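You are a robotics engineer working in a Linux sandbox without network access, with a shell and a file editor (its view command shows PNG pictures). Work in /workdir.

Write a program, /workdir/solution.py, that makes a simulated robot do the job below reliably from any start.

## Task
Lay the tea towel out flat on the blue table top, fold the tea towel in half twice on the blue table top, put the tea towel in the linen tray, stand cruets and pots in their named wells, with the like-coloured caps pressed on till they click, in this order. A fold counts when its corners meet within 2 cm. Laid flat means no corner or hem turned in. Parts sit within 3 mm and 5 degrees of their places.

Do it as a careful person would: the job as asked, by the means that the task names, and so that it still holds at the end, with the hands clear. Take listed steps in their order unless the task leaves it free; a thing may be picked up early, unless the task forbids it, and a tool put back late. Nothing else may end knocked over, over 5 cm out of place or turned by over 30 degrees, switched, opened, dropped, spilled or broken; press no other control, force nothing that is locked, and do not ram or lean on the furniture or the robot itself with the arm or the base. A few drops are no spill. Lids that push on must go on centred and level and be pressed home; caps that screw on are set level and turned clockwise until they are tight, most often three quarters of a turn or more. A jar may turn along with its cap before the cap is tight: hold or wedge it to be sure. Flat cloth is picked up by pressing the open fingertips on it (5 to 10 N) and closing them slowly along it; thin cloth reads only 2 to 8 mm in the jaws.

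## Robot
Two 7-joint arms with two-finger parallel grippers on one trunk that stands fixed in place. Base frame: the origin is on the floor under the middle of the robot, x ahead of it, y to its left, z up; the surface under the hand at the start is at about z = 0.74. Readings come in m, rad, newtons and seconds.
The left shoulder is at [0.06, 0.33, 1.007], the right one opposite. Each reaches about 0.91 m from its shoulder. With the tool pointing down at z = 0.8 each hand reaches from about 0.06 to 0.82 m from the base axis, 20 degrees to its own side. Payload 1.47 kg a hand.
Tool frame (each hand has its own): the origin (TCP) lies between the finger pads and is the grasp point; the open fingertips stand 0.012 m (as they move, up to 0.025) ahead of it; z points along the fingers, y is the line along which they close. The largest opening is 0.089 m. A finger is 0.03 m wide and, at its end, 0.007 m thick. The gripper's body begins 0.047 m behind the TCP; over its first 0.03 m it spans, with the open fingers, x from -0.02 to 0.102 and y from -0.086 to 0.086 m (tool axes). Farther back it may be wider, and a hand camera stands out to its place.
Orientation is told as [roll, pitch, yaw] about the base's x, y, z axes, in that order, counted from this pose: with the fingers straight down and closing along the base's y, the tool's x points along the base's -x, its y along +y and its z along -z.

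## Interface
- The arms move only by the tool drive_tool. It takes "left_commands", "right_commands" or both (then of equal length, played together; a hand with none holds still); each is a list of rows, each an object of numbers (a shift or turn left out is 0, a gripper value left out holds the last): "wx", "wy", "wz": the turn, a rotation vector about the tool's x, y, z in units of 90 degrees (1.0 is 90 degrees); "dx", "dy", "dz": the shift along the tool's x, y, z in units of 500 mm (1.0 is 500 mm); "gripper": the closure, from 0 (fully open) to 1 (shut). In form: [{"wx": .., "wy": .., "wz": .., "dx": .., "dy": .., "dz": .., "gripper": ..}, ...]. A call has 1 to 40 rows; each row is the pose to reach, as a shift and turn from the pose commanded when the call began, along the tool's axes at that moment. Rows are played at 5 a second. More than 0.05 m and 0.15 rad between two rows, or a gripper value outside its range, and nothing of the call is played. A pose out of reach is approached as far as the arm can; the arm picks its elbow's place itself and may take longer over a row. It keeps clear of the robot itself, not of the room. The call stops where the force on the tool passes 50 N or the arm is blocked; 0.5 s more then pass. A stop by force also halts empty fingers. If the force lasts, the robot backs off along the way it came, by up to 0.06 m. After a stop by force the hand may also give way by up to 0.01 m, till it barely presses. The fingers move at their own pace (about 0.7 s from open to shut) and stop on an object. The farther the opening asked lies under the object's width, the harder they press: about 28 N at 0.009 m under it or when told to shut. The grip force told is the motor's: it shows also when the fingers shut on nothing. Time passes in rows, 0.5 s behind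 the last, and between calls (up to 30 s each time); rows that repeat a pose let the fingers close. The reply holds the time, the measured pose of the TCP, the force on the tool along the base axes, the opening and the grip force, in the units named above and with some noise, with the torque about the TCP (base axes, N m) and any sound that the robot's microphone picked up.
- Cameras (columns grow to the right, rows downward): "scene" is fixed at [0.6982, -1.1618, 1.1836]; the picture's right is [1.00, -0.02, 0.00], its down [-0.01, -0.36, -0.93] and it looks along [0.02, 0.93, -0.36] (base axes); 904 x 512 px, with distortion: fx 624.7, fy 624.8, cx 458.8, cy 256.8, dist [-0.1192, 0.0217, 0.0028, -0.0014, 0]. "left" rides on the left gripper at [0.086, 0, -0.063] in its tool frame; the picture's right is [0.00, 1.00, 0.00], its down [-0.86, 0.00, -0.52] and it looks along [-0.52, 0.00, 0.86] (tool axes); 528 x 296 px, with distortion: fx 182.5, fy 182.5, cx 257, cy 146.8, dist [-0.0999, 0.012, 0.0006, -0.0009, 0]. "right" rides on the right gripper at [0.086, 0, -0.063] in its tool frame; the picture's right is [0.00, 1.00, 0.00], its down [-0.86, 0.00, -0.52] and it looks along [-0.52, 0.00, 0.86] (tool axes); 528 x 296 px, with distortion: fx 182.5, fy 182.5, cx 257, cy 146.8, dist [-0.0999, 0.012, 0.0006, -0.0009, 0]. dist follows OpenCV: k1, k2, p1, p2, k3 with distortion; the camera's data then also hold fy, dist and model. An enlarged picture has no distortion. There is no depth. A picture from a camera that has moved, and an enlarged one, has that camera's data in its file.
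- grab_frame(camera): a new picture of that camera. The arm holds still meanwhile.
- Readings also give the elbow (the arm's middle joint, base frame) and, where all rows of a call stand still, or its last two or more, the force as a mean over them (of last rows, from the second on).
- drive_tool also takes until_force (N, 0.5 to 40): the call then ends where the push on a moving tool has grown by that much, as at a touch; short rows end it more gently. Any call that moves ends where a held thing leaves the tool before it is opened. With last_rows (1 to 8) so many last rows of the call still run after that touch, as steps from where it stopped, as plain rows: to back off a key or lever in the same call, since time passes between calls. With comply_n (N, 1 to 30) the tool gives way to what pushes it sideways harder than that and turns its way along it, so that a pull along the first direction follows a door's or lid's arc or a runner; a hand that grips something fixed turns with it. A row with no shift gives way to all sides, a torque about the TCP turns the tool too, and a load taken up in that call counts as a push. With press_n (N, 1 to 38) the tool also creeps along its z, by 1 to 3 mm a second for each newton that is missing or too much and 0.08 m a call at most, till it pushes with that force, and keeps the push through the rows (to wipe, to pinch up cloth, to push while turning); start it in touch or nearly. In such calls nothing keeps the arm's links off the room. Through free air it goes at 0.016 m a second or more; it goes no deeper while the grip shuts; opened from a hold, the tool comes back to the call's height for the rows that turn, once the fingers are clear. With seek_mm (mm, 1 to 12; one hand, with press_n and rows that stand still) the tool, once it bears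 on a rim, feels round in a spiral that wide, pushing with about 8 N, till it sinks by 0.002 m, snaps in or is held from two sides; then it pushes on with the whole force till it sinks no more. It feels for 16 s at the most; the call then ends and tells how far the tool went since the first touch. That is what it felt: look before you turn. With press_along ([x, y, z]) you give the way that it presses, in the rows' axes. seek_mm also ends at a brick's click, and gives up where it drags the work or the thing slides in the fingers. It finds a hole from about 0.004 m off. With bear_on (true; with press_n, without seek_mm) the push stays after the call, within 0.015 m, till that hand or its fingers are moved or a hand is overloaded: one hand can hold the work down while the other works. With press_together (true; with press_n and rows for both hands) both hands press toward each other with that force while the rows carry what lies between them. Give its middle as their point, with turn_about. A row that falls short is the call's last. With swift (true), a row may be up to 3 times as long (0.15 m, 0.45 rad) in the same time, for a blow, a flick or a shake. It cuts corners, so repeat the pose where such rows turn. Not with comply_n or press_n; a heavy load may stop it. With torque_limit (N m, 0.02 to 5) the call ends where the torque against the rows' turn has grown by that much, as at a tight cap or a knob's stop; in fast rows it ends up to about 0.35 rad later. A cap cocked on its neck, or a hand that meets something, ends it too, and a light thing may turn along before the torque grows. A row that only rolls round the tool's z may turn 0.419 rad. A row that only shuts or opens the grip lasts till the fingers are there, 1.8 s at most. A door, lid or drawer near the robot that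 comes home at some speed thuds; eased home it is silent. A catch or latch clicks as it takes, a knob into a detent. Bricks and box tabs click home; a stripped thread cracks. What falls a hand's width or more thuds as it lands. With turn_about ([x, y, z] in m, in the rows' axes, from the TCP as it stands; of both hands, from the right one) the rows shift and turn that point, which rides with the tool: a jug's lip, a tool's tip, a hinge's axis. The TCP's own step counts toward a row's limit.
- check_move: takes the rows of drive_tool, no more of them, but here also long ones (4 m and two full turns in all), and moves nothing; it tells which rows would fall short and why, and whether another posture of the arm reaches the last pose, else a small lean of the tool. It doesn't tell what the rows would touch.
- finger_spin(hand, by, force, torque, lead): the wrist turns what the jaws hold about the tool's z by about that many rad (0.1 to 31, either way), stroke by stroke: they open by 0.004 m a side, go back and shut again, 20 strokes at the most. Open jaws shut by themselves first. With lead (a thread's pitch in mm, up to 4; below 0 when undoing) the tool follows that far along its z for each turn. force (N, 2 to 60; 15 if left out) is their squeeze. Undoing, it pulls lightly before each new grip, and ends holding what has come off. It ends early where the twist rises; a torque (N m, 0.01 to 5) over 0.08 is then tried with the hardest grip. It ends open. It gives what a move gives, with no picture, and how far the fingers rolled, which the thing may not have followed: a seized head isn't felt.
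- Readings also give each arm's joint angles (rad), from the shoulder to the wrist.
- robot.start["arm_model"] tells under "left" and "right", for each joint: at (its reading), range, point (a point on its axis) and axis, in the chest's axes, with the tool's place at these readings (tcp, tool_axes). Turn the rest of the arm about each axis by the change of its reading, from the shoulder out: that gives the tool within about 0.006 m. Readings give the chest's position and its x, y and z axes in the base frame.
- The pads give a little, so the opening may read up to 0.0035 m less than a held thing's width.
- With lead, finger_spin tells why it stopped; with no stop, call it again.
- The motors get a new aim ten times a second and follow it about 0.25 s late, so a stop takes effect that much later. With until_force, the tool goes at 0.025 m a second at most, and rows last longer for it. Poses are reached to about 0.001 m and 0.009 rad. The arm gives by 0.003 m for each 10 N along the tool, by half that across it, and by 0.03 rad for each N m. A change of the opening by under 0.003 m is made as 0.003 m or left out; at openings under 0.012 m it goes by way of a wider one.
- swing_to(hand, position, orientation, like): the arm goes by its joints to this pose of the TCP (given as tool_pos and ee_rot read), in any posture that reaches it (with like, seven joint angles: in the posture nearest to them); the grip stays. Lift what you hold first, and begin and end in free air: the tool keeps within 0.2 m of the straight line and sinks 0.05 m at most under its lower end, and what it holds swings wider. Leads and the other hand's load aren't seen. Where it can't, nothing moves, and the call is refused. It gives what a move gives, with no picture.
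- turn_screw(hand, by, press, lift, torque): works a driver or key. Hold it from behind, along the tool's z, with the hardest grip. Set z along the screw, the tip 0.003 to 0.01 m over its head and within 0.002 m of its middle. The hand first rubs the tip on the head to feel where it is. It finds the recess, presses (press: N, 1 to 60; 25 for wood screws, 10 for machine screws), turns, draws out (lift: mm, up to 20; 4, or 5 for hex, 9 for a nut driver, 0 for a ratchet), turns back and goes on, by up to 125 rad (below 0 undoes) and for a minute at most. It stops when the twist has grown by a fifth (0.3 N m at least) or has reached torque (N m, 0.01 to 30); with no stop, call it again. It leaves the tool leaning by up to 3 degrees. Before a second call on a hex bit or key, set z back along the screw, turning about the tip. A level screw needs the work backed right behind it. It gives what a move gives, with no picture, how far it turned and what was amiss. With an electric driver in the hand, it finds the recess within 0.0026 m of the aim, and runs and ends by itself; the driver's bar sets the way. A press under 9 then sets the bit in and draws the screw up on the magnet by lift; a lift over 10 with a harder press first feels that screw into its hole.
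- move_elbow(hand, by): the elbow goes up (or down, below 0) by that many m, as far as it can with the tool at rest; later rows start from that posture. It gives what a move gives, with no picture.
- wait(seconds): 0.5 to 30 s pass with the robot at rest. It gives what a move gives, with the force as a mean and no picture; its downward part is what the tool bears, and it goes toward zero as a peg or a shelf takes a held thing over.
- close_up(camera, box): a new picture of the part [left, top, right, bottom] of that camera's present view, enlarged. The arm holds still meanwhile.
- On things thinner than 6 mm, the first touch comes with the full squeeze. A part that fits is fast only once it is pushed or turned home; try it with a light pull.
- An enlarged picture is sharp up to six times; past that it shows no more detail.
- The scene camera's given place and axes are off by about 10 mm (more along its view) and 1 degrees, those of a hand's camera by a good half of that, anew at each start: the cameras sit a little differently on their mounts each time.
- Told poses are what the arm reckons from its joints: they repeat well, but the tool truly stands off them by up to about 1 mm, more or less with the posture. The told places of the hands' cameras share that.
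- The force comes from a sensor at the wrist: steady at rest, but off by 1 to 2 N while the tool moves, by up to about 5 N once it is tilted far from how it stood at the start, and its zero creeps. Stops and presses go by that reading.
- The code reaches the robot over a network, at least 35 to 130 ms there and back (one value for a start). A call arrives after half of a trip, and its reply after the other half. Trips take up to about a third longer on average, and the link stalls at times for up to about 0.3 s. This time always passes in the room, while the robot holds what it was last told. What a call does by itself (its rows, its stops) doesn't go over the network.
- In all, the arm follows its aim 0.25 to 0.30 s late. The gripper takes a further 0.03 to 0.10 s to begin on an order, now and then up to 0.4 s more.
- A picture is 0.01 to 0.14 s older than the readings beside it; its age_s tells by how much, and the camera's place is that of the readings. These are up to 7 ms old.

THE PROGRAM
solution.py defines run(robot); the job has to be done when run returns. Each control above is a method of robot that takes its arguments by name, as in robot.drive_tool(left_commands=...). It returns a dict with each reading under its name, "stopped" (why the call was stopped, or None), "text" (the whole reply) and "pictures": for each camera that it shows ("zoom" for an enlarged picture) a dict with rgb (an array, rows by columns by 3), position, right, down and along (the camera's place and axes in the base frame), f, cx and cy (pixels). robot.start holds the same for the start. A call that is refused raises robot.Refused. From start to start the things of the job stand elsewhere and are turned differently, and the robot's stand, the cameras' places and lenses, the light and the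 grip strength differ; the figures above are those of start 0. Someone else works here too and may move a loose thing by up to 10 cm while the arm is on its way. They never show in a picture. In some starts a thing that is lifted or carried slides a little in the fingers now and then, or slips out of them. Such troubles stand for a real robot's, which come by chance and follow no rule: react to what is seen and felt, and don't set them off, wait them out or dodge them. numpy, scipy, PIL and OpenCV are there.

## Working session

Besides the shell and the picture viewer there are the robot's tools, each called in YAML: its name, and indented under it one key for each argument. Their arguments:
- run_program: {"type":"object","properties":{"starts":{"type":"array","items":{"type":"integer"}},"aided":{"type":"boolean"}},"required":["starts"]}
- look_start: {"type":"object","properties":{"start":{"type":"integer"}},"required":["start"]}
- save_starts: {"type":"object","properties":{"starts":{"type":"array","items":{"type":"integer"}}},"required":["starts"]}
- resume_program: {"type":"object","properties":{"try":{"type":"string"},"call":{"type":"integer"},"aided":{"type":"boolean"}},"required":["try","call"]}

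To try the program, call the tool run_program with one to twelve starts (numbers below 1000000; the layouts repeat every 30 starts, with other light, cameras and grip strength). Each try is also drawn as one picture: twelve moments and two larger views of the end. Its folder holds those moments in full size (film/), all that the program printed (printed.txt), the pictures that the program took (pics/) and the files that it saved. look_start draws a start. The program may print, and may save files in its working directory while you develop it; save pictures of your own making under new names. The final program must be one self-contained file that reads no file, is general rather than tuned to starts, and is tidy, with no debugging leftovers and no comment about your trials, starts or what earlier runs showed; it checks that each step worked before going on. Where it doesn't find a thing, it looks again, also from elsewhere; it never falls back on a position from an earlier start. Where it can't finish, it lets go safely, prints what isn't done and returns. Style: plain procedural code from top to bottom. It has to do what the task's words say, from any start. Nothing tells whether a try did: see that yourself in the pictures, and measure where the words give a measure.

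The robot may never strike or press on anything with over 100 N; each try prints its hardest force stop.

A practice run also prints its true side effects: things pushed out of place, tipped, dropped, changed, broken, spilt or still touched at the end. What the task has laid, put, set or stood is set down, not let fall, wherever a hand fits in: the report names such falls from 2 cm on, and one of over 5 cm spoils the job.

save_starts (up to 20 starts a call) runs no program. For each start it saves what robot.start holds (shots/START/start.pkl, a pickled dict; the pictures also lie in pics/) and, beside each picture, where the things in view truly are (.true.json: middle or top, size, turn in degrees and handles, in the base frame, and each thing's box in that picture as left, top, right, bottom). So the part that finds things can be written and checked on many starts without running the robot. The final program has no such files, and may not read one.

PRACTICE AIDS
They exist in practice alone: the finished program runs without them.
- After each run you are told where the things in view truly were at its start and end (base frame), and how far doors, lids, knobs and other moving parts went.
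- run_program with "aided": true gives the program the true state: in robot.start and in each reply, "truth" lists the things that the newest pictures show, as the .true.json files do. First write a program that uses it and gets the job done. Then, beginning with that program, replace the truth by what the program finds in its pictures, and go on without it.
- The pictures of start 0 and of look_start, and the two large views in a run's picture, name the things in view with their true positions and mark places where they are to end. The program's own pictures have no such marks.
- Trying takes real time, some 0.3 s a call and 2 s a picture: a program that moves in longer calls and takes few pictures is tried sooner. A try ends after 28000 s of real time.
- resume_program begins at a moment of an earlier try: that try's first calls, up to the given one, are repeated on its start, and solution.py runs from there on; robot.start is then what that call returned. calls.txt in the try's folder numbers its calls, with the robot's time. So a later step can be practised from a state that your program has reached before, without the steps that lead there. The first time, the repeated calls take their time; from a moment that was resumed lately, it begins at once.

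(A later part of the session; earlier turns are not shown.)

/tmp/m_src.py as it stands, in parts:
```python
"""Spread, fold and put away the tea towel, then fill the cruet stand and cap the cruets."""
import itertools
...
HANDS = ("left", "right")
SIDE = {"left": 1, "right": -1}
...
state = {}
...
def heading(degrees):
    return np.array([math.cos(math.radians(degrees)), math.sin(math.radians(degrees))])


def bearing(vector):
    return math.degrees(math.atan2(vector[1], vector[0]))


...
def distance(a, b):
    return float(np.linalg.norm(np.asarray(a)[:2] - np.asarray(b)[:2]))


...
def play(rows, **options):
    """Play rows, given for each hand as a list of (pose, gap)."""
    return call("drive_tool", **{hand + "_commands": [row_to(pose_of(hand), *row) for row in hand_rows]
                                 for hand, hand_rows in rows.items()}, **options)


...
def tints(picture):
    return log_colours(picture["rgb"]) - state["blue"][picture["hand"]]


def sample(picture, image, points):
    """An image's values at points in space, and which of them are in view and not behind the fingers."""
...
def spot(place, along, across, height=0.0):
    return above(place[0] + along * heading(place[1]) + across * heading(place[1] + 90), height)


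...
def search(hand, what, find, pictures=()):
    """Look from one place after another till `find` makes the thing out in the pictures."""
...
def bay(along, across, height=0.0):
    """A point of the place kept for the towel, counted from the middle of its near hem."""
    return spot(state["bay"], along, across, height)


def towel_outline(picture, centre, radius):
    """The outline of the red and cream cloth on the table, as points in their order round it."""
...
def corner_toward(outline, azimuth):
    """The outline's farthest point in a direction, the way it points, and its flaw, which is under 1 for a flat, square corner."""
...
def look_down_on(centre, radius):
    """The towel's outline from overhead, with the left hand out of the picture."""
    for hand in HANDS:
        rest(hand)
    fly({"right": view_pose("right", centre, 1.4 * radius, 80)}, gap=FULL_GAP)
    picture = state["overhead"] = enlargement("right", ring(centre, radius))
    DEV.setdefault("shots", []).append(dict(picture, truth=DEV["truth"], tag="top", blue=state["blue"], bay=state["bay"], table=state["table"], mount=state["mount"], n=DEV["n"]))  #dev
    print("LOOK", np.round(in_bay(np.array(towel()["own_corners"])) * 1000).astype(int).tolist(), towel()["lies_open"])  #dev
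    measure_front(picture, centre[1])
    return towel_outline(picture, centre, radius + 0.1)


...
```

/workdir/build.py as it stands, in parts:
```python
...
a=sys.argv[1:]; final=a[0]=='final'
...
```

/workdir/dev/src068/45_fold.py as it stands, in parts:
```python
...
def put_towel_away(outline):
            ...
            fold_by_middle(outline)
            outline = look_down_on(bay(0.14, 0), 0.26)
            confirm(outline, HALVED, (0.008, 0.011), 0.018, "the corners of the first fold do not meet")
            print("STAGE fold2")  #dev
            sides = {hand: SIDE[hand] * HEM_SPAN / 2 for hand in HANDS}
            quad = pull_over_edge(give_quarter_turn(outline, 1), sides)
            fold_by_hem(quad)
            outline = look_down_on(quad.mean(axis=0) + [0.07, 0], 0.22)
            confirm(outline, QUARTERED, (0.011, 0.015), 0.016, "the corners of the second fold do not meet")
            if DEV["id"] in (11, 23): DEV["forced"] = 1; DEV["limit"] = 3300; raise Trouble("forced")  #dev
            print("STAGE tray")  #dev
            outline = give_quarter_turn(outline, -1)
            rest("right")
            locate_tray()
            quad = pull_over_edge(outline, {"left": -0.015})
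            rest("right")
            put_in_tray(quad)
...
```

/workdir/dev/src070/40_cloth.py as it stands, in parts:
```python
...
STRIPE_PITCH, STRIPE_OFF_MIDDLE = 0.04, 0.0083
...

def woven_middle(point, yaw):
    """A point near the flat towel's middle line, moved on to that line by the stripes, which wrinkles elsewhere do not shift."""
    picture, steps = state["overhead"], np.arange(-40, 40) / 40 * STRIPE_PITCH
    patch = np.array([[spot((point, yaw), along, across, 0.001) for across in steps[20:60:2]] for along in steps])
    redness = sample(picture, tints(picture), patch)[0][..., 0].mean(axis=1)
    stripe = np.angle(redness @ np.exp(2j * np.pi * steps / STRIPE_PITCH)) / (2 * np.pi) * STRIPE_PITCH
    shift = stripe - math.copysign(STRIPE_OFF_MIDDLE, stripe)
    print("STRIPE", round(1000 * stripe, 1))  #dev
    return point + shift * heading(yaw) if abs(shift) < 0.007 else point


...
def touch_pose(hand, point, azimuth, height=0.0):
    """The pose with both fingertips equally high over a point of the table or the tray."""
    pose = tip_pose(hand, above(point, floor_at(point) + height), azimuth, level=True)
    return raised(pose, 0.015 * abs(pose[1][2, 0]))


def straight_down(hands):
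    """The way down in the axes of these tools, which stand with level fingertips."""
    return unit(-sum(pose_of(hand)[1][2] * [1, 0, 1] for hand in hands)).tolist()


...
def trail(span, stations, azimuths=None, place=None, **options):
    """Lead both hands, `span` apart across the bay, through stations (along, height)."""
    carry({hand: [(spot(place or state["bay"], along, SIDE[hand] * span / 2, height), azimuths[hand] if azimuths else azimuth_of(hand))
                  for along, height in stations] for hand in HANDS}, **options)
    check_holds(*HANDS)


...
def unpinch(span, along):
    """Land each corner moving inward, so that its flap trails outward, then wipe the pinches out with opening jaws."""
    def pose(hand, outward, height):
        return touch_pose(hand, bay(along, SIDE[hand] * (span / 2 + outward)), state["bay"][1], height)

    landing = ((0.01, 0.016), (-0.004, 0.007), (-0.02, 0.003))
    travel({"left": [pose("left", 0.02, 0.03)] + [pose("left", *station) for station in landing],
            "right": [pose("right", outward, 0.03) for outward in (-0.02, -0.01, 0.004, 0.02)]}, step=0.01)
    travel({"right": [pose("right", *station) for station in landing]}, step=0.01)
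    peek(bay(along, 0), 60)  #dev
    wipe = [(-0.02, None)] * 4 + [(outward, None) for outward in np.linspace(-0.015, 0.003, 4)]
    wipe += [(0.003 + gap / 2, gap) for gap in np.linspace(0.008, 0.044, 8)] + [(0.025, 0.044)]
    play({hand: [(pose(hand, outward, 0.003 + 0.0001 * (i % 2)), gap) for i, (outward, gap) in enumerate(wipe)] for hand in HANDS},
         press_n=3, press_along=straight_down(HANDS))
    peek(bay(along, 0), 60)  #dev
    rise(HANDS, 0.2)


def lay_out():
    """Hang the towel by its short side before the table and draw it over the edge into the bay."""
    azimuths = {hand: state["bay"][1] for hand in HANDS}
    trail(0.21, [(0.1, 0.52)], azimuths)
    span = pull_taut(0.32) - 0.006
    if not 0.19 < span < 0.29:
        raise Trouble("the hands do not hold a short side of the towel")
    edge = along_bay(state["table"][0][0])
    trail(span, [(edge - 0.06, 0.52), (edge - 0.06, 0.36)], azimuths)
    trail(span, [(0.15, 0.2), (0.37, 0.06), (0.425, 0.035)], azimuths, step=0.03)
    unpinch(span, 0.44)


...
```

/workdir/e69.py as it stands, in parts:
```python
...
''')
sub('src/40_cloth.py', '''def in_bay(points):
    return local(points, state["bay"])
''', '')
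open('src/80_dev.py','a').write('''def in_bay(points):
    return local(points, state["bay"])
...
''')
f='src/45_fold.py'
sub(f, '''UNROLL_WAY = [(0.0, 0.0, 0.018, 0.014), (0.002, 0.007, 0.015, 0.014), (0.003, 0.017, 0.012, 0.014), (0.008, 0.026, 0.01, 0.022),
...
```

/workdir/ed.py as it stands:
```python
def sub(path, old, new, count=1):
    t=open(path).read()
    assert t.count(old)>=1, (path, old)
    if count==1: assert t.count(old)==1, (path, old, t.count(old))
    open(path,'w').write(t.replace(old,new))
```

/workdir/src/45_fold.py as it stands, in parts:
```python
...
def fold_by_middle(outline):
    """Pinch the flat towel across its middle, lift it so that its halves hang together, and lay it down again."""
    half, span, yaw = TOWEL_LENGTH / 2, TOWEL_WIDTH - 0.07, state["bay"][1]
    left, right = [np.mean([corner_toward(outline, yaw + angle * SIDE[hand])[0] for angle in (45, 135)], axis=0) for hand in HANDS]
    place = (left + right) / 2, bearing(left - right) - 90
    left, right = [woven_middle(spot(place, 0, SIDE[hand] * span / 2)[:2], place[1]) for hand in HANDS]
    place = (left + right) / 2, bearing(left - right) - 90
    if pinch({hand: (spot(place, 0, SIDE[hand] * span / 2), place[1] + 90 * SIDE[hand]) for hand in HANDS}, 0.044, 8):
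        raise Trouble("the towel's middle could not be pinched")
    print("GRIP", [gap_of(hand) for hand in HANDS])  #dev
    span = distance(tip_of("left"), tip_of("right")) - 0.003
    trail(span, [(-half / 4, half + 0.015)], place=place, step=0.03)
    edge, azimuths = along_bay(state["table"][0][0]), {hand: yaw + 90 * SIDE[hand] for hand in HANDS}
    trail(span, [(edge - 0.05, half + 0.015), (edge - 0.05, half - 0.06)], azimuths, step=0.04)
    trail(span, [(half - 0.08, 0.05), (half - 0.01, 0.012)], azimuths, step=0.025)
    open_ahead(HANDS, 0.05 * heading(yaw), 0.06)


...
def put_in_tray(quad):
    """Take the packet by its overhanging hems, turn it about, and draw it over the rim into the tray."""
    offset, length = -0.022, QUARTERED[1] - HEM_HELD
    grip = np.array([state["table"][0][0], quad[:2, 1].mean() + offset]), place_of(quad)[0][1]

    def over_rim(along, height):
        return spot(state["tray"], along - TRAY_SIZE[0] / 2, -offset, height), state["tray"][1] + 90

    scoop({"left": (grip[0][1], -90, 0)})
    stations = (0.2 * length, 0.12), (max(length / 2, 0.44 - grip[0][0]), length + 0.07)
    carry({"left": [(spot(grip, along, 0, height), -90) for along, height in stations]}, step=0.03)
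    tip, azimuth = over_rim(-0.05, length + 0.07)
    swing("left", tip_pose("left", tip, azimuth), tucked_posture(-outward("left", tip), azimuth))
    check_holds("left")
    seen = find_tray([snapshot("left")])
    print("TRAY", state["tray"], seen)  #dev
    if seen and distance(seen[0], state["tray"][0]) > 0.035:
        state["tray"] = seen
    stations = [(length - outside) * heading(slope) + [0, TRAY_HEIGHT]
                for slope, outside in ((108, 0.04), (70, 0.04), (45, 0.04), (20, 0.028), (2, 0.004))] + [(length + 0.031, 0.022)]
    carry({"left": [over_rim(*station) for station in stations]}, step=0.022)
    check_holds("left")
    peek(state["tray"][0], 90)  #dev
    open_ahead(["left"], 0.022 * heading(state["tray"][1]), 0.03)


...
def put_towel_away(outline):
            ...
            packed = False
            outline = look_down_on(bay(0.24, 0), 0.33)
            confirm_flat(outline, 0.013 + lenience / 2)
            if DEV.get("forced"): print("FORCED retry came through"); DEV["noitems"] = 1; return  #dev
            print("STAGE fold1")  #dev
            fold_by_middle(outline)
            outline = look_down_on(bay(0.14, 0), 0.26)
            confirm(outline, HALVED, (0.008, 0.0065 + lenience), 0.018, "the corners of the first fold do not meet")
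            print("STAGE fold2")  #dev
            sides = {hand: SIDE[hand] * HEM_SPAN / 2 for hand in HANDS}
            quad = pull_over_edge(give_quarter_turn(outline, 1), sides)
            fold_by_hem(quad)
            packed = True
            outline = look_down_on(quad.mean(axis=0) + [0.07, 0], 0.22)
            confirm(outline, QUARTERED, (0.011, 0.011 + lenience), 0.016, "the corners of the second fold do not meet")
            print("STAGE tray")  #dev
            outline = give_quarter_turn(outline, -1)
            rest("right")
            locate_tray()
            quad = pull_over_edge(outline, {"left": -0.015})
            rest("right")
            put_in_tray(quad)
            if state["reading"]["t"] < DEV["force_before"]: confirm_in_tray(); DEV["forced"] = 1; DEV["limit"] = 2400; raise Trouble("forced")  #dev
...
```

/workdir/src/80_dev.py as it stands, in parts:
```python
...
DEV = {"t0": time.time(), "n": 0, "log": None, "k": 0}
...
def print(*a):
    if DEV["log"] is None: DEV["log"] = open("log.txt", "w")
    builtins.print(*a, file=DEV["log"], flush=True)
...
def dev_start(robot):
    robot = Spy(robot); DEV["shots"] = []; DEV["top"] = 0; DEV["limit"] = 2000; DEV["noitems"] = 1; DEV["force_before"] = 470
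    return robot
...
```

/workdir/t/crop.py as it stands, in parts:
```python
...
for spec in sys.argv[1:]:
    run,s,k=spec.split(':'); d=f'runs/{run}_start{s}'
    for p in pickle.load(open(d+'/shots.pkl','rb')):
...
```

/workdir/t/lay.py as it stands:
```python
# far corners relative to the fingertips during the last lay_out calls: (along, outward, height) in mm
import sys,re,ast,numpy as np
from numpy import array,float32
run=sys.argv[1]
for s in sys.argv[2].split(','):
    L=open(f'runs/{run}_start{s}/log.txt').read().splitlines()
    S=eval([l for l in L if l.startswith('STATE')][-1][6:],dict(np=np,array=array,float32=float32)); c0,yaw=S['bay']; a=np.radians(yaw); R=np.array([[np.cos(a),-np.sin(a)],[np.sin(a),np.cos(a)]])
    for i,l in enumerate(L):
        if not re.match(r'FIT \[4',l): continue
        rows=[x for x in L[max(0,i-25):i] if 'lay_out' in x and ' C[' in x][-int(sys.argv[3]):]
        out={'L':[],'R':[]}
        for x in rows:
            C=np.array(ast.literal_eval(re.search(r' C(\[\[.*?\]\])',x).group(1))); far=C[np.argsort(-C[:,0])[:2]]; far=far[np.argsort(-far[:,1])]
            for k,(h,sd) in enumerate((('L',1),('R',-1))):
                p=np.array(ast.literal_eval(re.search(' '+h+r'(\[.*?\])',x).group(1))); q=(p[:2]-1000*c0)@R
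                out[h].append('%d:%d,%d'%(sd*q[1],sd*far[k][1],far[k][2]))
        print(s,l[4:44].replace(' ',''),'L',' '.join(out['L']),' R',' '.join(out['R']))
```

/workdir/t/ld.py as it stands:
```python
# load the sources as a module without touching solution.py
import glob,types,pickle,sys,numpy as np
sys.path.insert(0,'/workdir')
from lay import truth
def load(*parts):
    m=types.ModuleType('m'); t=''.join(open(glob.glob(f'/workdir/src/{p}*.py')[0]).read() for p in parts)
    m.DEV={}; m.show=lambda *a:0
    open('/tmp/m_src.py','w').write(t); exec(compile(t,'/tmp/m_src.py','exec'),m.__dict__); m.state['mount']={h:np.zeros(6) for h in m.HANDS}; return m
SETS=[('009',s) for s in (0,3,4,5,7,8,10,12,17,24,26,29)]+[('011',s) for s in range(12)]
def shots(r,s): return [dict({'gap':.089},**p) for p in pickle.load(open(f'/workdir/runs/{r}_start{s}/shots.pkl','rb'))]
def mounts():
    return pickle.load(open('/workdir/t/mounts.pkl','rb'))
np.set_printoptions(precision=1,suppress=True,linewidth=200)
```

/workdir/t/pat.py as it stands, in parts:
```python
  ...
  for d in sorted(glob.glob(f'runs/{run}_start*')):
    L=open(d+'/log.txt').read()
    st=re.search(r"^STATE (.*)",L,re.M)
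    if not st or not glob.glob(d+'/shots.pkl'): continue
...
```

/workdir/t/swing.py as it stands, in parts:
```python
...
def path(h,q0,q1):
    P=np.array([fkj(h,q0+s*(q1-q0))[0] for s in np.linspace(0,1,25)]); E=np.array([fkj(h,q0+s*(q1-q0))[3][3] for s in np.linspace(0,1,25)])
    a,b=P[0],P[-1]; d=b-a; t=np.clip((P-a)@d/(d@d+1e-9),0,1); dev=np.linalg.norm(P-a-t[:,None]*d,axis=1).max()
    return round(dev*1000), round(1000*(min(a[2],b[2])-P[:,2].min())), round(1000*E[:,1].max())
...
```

View /workdir/v.png

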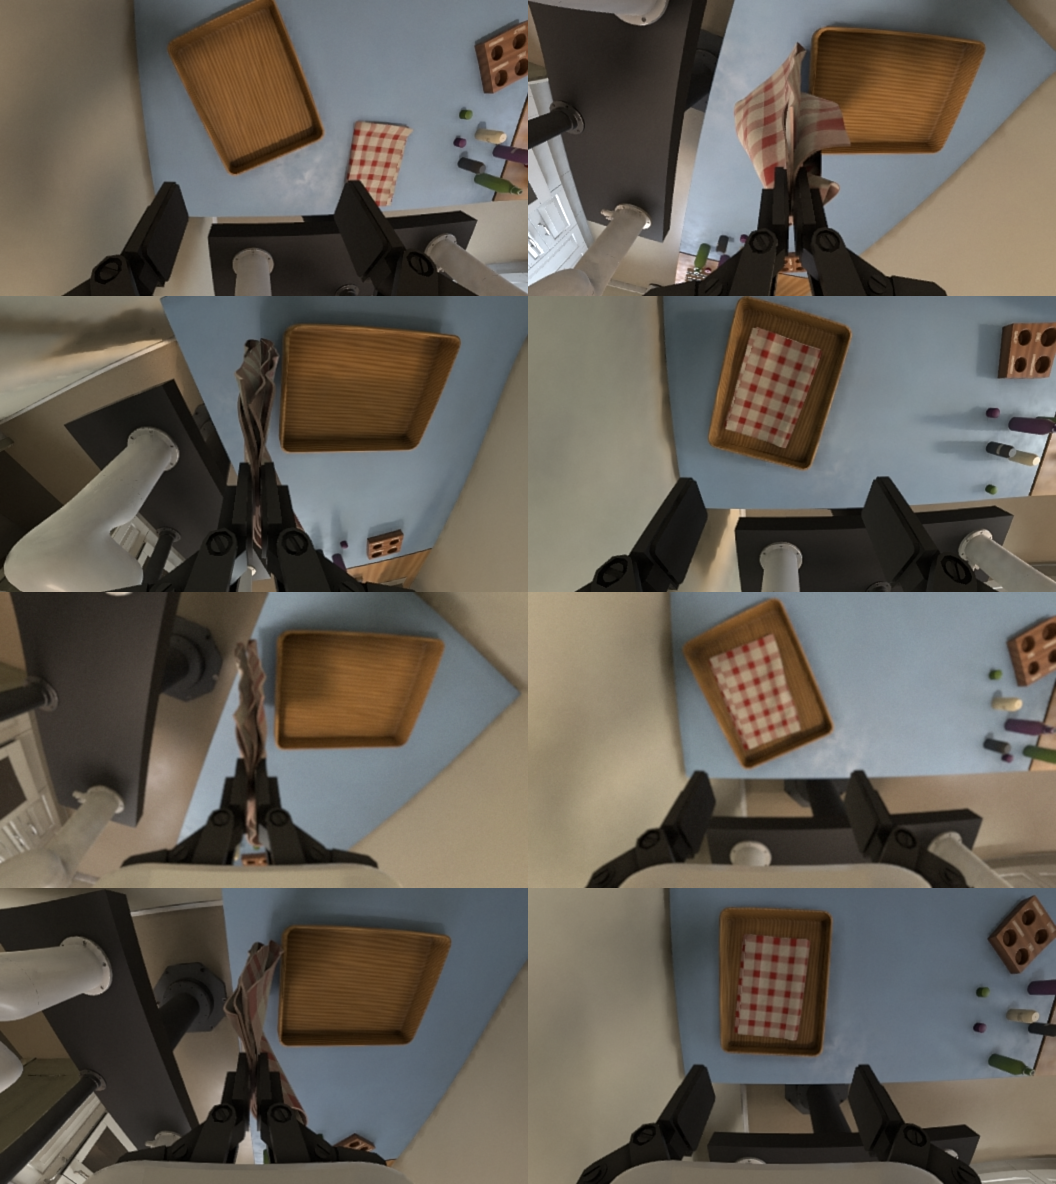

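```bash
cd /workdir && cat > t/midpic.py <<'EOF'
import sys,glob,pickle,numpy as np,re,cv2
sys.path.insert(0,'t')
from ld import load
m=load('10','20','30','35','40'); m.mismatch=lambda:0; m.print=lambda *a:0
ims=[]
for spec in sys.argv[1:]:
    run,s,k=spec.split(':'); d=f'runs/{run}_start{s}'
    L=open(d+'/log.txt').read()
    m.state.update(eval(re.search(r"^STATE (.*)",L,re.M).group(1),{'array':lambda x,dtype=None:np.array(x),'np':np,'float32':np.float32}))
    ps=[p for p in pickle.load(open(d+'/shots.pkl','rb')) if p.get('tag')=='top' and next(t for t in p['truth'] if t['name']=='tea towel')['lies_open']>0.9]
    p=ps[int(k)]
    m.state.update(blue=p['blue'],bay=p['bay'],table=p['table'],mount=p['mount'],overhead=p)
    o=m.towel_outline(p,m.bay(0.24,0),0.43); yaw=p['bay'][1]
    left,right=[np.mean([m.corner_toward(o,yaw+a*m.SIDE[h])[0] for a in (45,135)],axis=0) for h in m.HANDS]
    place=(left+right)/2, m.bearing(left-right)-90
    al=np.arange(.26,-.26,-.0007); ac=np.arange(.18,-.18,-.0007)
    pts=np.array([[m.spot(place,a,c,0.001) for c in ac] for a in al])
    im=m.sample(p,p['rgb'],pts)[0][...,::-1].copy(); im=cv2.convertScaleAbs(im,alpha=1.5)
    y=len(al)//2; cv2.line(im,(0,y),(im.shape[1],y),(0,255,0),1); cv2.putText(im,spec,(4,20),0,.7,(0,255,255),2); ims.append(im)
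cv2.imwrite('v.png',np.hstack(ims))
EOF
python3 t/midpic.py 070:112:1 070:88:0 070:88:1
```

```text
(no output)
```

View /workdir/v.png

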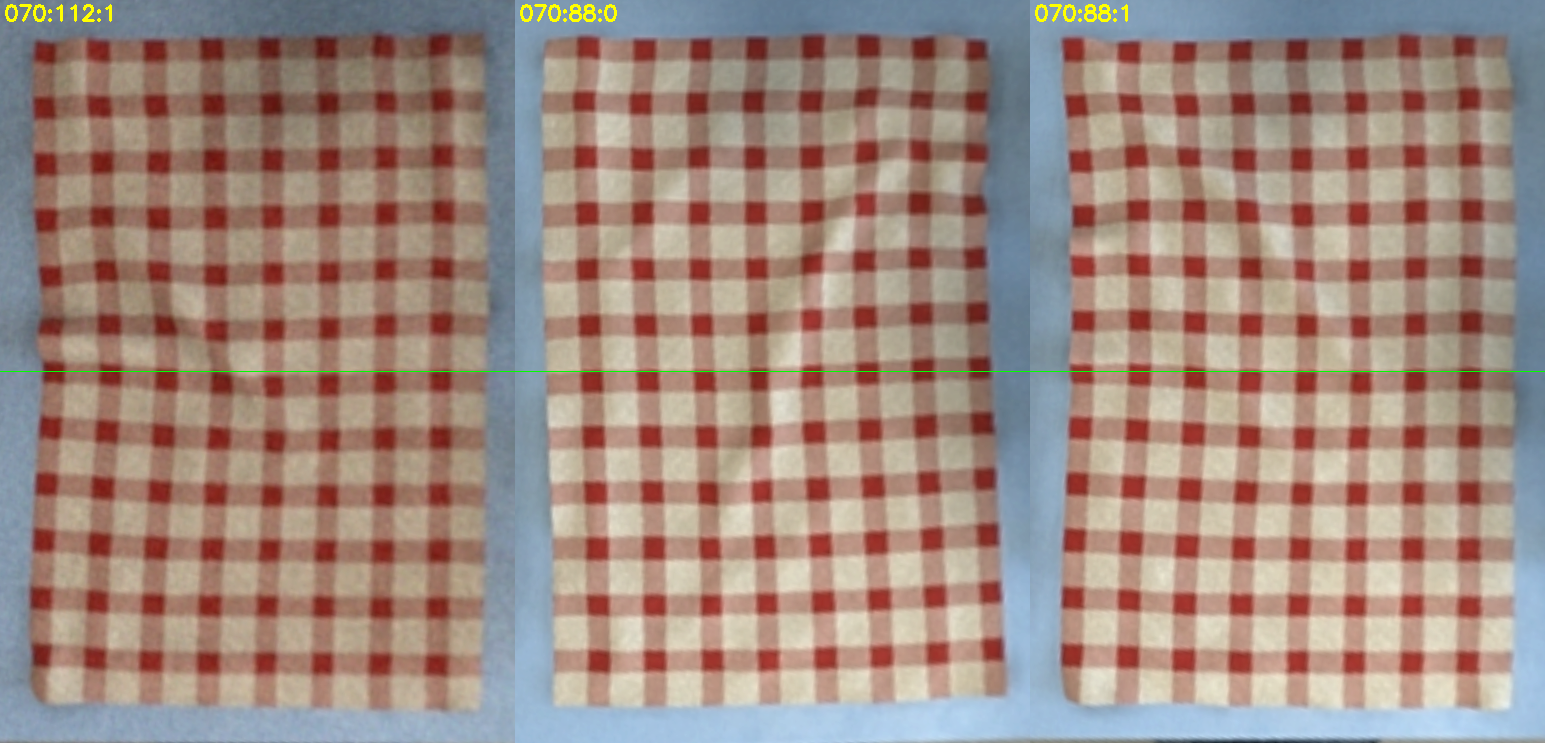

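```bash
cd /workdir && cat > e71.py <<'EOF'
from ed import sub
f='src/40_cloth.py'
sub(f, '''def woven_middle(point, yaw):
    """A point near the flat towel's middle line, moved on to that line by the stripes, which wrinkles elsewhere do not shift."""
    picture, steps = state["overhead"], np.arange(-40, 40) / 40 * STRIPE_PITCH
    patch = np.array([[spot((point, yaw), along, across, 0.001) for across in steps[20:60:2]] for along in steps])
    redness = sample(picture, tints(picture), patch)[0][..., 0].mean(axis=1)
    stripe = np.angle(redness @ np.exp(2j * np.pi * steps / STRIPE_PITCH)) / (2 * np.pi) * STRIPE_PITCH
    shift = stripe - math.copysign(STRIPE_OFF_MIDDLE, stripe)
    print("STRIPE", round(1000 * stripe, 1))  #dev
    return point + shift * heading(yaw) if abs(shift) < 0.007 else point
''', '''def stripe_from(point, yaw):
    """How far on from a point, in this direction, the last overhead picture shows the middle of the nearest red stripe."""
    picture, steps = state["overhead"], np.arange(-40, 40) / 40 * STRIPE_PITCH
    patch = np.array([[spot((point[:2], yaw), along, across, 0.001) for across in steps[20:60:2]] for along in steps])
    redness = sample(picture, tints(picture), patch)[0][..., 0].mean(axis=1)
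    return np.angle(redness @ np.exp(2j * np.pi * steps / STRIPE_PITCH)) / (2 * np.pi) * STRIPE_PITCH


def middle_line(outline, span):
    """The middle and heading of the flat towel, for two pinches `span` apart; its stripes tell them better than its outline."""
    left, right = [np.mean([corner_toward(outline, state["bay"][1] + angle * SIDE[hand])[0] for angle in (45, 135)], axis=0)
                   for hand in HANDS]
    yaw = bearing(left - right) - 90
    points = np.array([spot(((left + right) / 2, yaw), 0, SIDE[hand] * span / 2)[:2] for hand in HANDS])
    stripes = np.array([stripe_from(point, yaw) for point in points])
    shifts = stripes - math.copysign(STRIPE_OFF_MIDDLE, max(stripes, key=abs))
    print("STRIPE", np.round(1000 * stripes, 1))  #dev
    left, right = points + np.outer(shifts * (np.abs(shifts) < 0.012), heading(yaw))
    return (left + right) / 2, bearing(left - right) - 90
''')
sub(f, '''    """Land each corner moving inward, so that its flap trails outward, then wipe the pinches out with opening jaws."""
    def pose(hand, outward, height):
        return touch_pose(hand, bay(along, SIDE[hand] * (span / 2 + outward)), state["bay"][1], height)
''', '''    """Land each corner moving inward, so that its flap trails outward, wipe the pinches out with opening jaws, and draw the slack out."""
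    def pose(hand, outward, height, ahead=0.0):
        return touch_pose(hand, bay(along + ahead, SIDE[hand] * (span / 2 + outward)), state["bay"][1], height)
''')
sub(f, '''    wipe = [(-0.02, None)] * 4 + [(outward, None) for outward in np.linspace(-0.015, 0.003, 4)]
    wipe += [(0.003 + gap / 2, gap) for gap in np.linspace(0.008, 0.044, 8)] + [(0.025, 0.044)]
    play({hand: [(pose(hand, outward, 0.003 + 0.0001 * (i % 2)), gap) for i, (outward, gap) in enumerate(wipe)] for hand in HANDS},
         press_n=3, press_along=straight_down(HANDS))
''', '''    wipe = [(outward, 0, None) for outward in [-0.02] * 4 + list(np.linspace(-0.015, 0.003, 4))]
    wipe += [(0.003 + gap / 2, 0, gap) for gap in np.linspace(0.008, 0.044, 8)]
    wipe += [(0.025, ahead, 0.044) for ahead in (0, 0.005, 0.011, 0.017, 0.022, 0.025, 0.025)]
    play({hand: [(pose(hand, outward, 0.003 + 0.0001 * (i % 2), ahead), gap) for i, (outward, ahead, gap) in enumerate(wipe)]
          for hand in HANDS}, press_n=3, press_along=straight_down(HANDS))
''')
sub(f, '''    trail(span, [(0.15, 0.2), (0.37, 0.06), (0.425, 0.035)], azimuths, step=0.03)
    unpinch(span, 0.44)
''', '''    trail(span, [(0.15, 0.2), (0.36, 0.06), (0.415, 0.035)], azimuths, step=0.03)
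    unpinch(span, 0.43)
''')
f='src/45_fold.py'
sub(f, '''    left, right = [np.mean([corner_toward(outline, yaw + angle * SIDE[hand])[0] for angle in (45, 135)], axis=0) for hand in HANDS]
    place = (left + right) / 2, bearing(left - right) - 90
    left, right = [woven_middle(spot(place, 0, SIDE[hand] * span / 2)[:2], place[1]) for hand in HANDS]
    place = (left + right) / 2, bearing(left - right) - 90
''', '''    place = middle_line(outline, span)
''')
sub(f, '''    if seen and distance(seen[0], state["tray"][0]) > 0.035:
''', '''    if seen and distance(seen[0], state["tray"][0]) > 0.035 and abs(seen[1] - state["tray"][1]) < 30:
''')
sub(f, '''QUARTERED, (0.011, 0.011 + lenience), 0.016,''', '''QUARTERED, (0.011, 0.015), 0.016,''')
sub(f, '''            print("STAGE fold2")  #dev
''', '''            if DEV.get("fold1only"): return  #dev
            print("STAGE fold2")  #dev
''')
sub('src/80_dev.py','DEV["limit"] = 2000; DEV["noitems"] = 1; DEV["force_before"] = 470','DEV["limit"] = 500; DEV["noitems"] = 1; DEV["force_before"] = 0; DEV["fold1only"] = 1')
EOF
PYTHONPATH=. python3 e71.py && python3 build.py 10 20 30 35 40 45 50 60 80; python3 undef.py; grep -n "def spot" -A6 src/*.py; python3 - <<'EOF'
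import sys,glob,pickle,numpy as np,re
sys.path.insert(0,'t')
from ld import load
m=load('10','20','30','35','40'); m.mismatch=lambda:0
m.print=lambda *a: print(a[1],end=' ') if a[0]=='STRIPE' else 0
for d in sorted(glob.glob('runs/070_start8[68]')):
    L=open(d+'/log.txt').read()
    m.state.update(eval(re.search(r"^STATE (.*)",L,re.M).group(1),{'array':lambda x,dtype=None:np.array(x),'np':np,'float32':np.float32}))
    for p in pickle.load(open(d+'/shots.pkl','rb')):
        if p.get('tag')!='top': continue
        t=next(t for t in p['truth'] if t['name']=='tea towel')
        if t['lies_open']<0.9: continue
        m.state.update(blue=p['blue'],bay=p['bay'],table=p['table'],mount=p['mount'],overhead=p)
        o=m.towel_outline(p,m.bay(0.24,0),0.43)
        pl=m.middle_line(o,0.247); print(pl,[round(1000*m.stripe_from(m.spot(pl,0,s*.1235),pl[1]),1) for s in (1,-1)])
EOF
for r in runs/070_start*; do grep -m1 "open_ahead<fold_by_middle" $r/log.txt | grep -o " t[0-9]*/[0-9]*"; done | tr '\n' ' '
```

```text
2068 lines
unused []
src/30_find.py:75:def spot(place, along, across, height=0.0):
src/30_find.py-76-    return above(place[0] + along * heading(place[1]) + across * heading(place[1] + 90), height)
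src/30_find.py-77-
src/30_find.py-78-
src/30_find.py-79-def clear_of(points, place, size):
src/30_find.py-80-    """How far points lie outside a rectangle."""
src/30_find.py-81-    beyond = np.abs(local(points, place)) - np.array(size) / 2
[-8.2 -4.3] (array([ 0.5, -0.1]), 0.06824676653916129) [np.float64(-8.3), np.float64(-8.4)]
[-6.9  2.1] (array([ 0.5, -0. ]), 0.12980326254805163) [np.float64(-8.4), np.float64(-8.7)]
[-2.  -5.3] (array([ 0.5, -0. ]), -0.7625988788789613) [np.float64(-8.9), np.float64(-8.3)]
 t356/1381  t358/1384  t374/1538  t328/1497  t323/1318  t318/1358  t525/2269  t361/1457  t360/1513  t311/1166  t306/1249  t636/2453 
```

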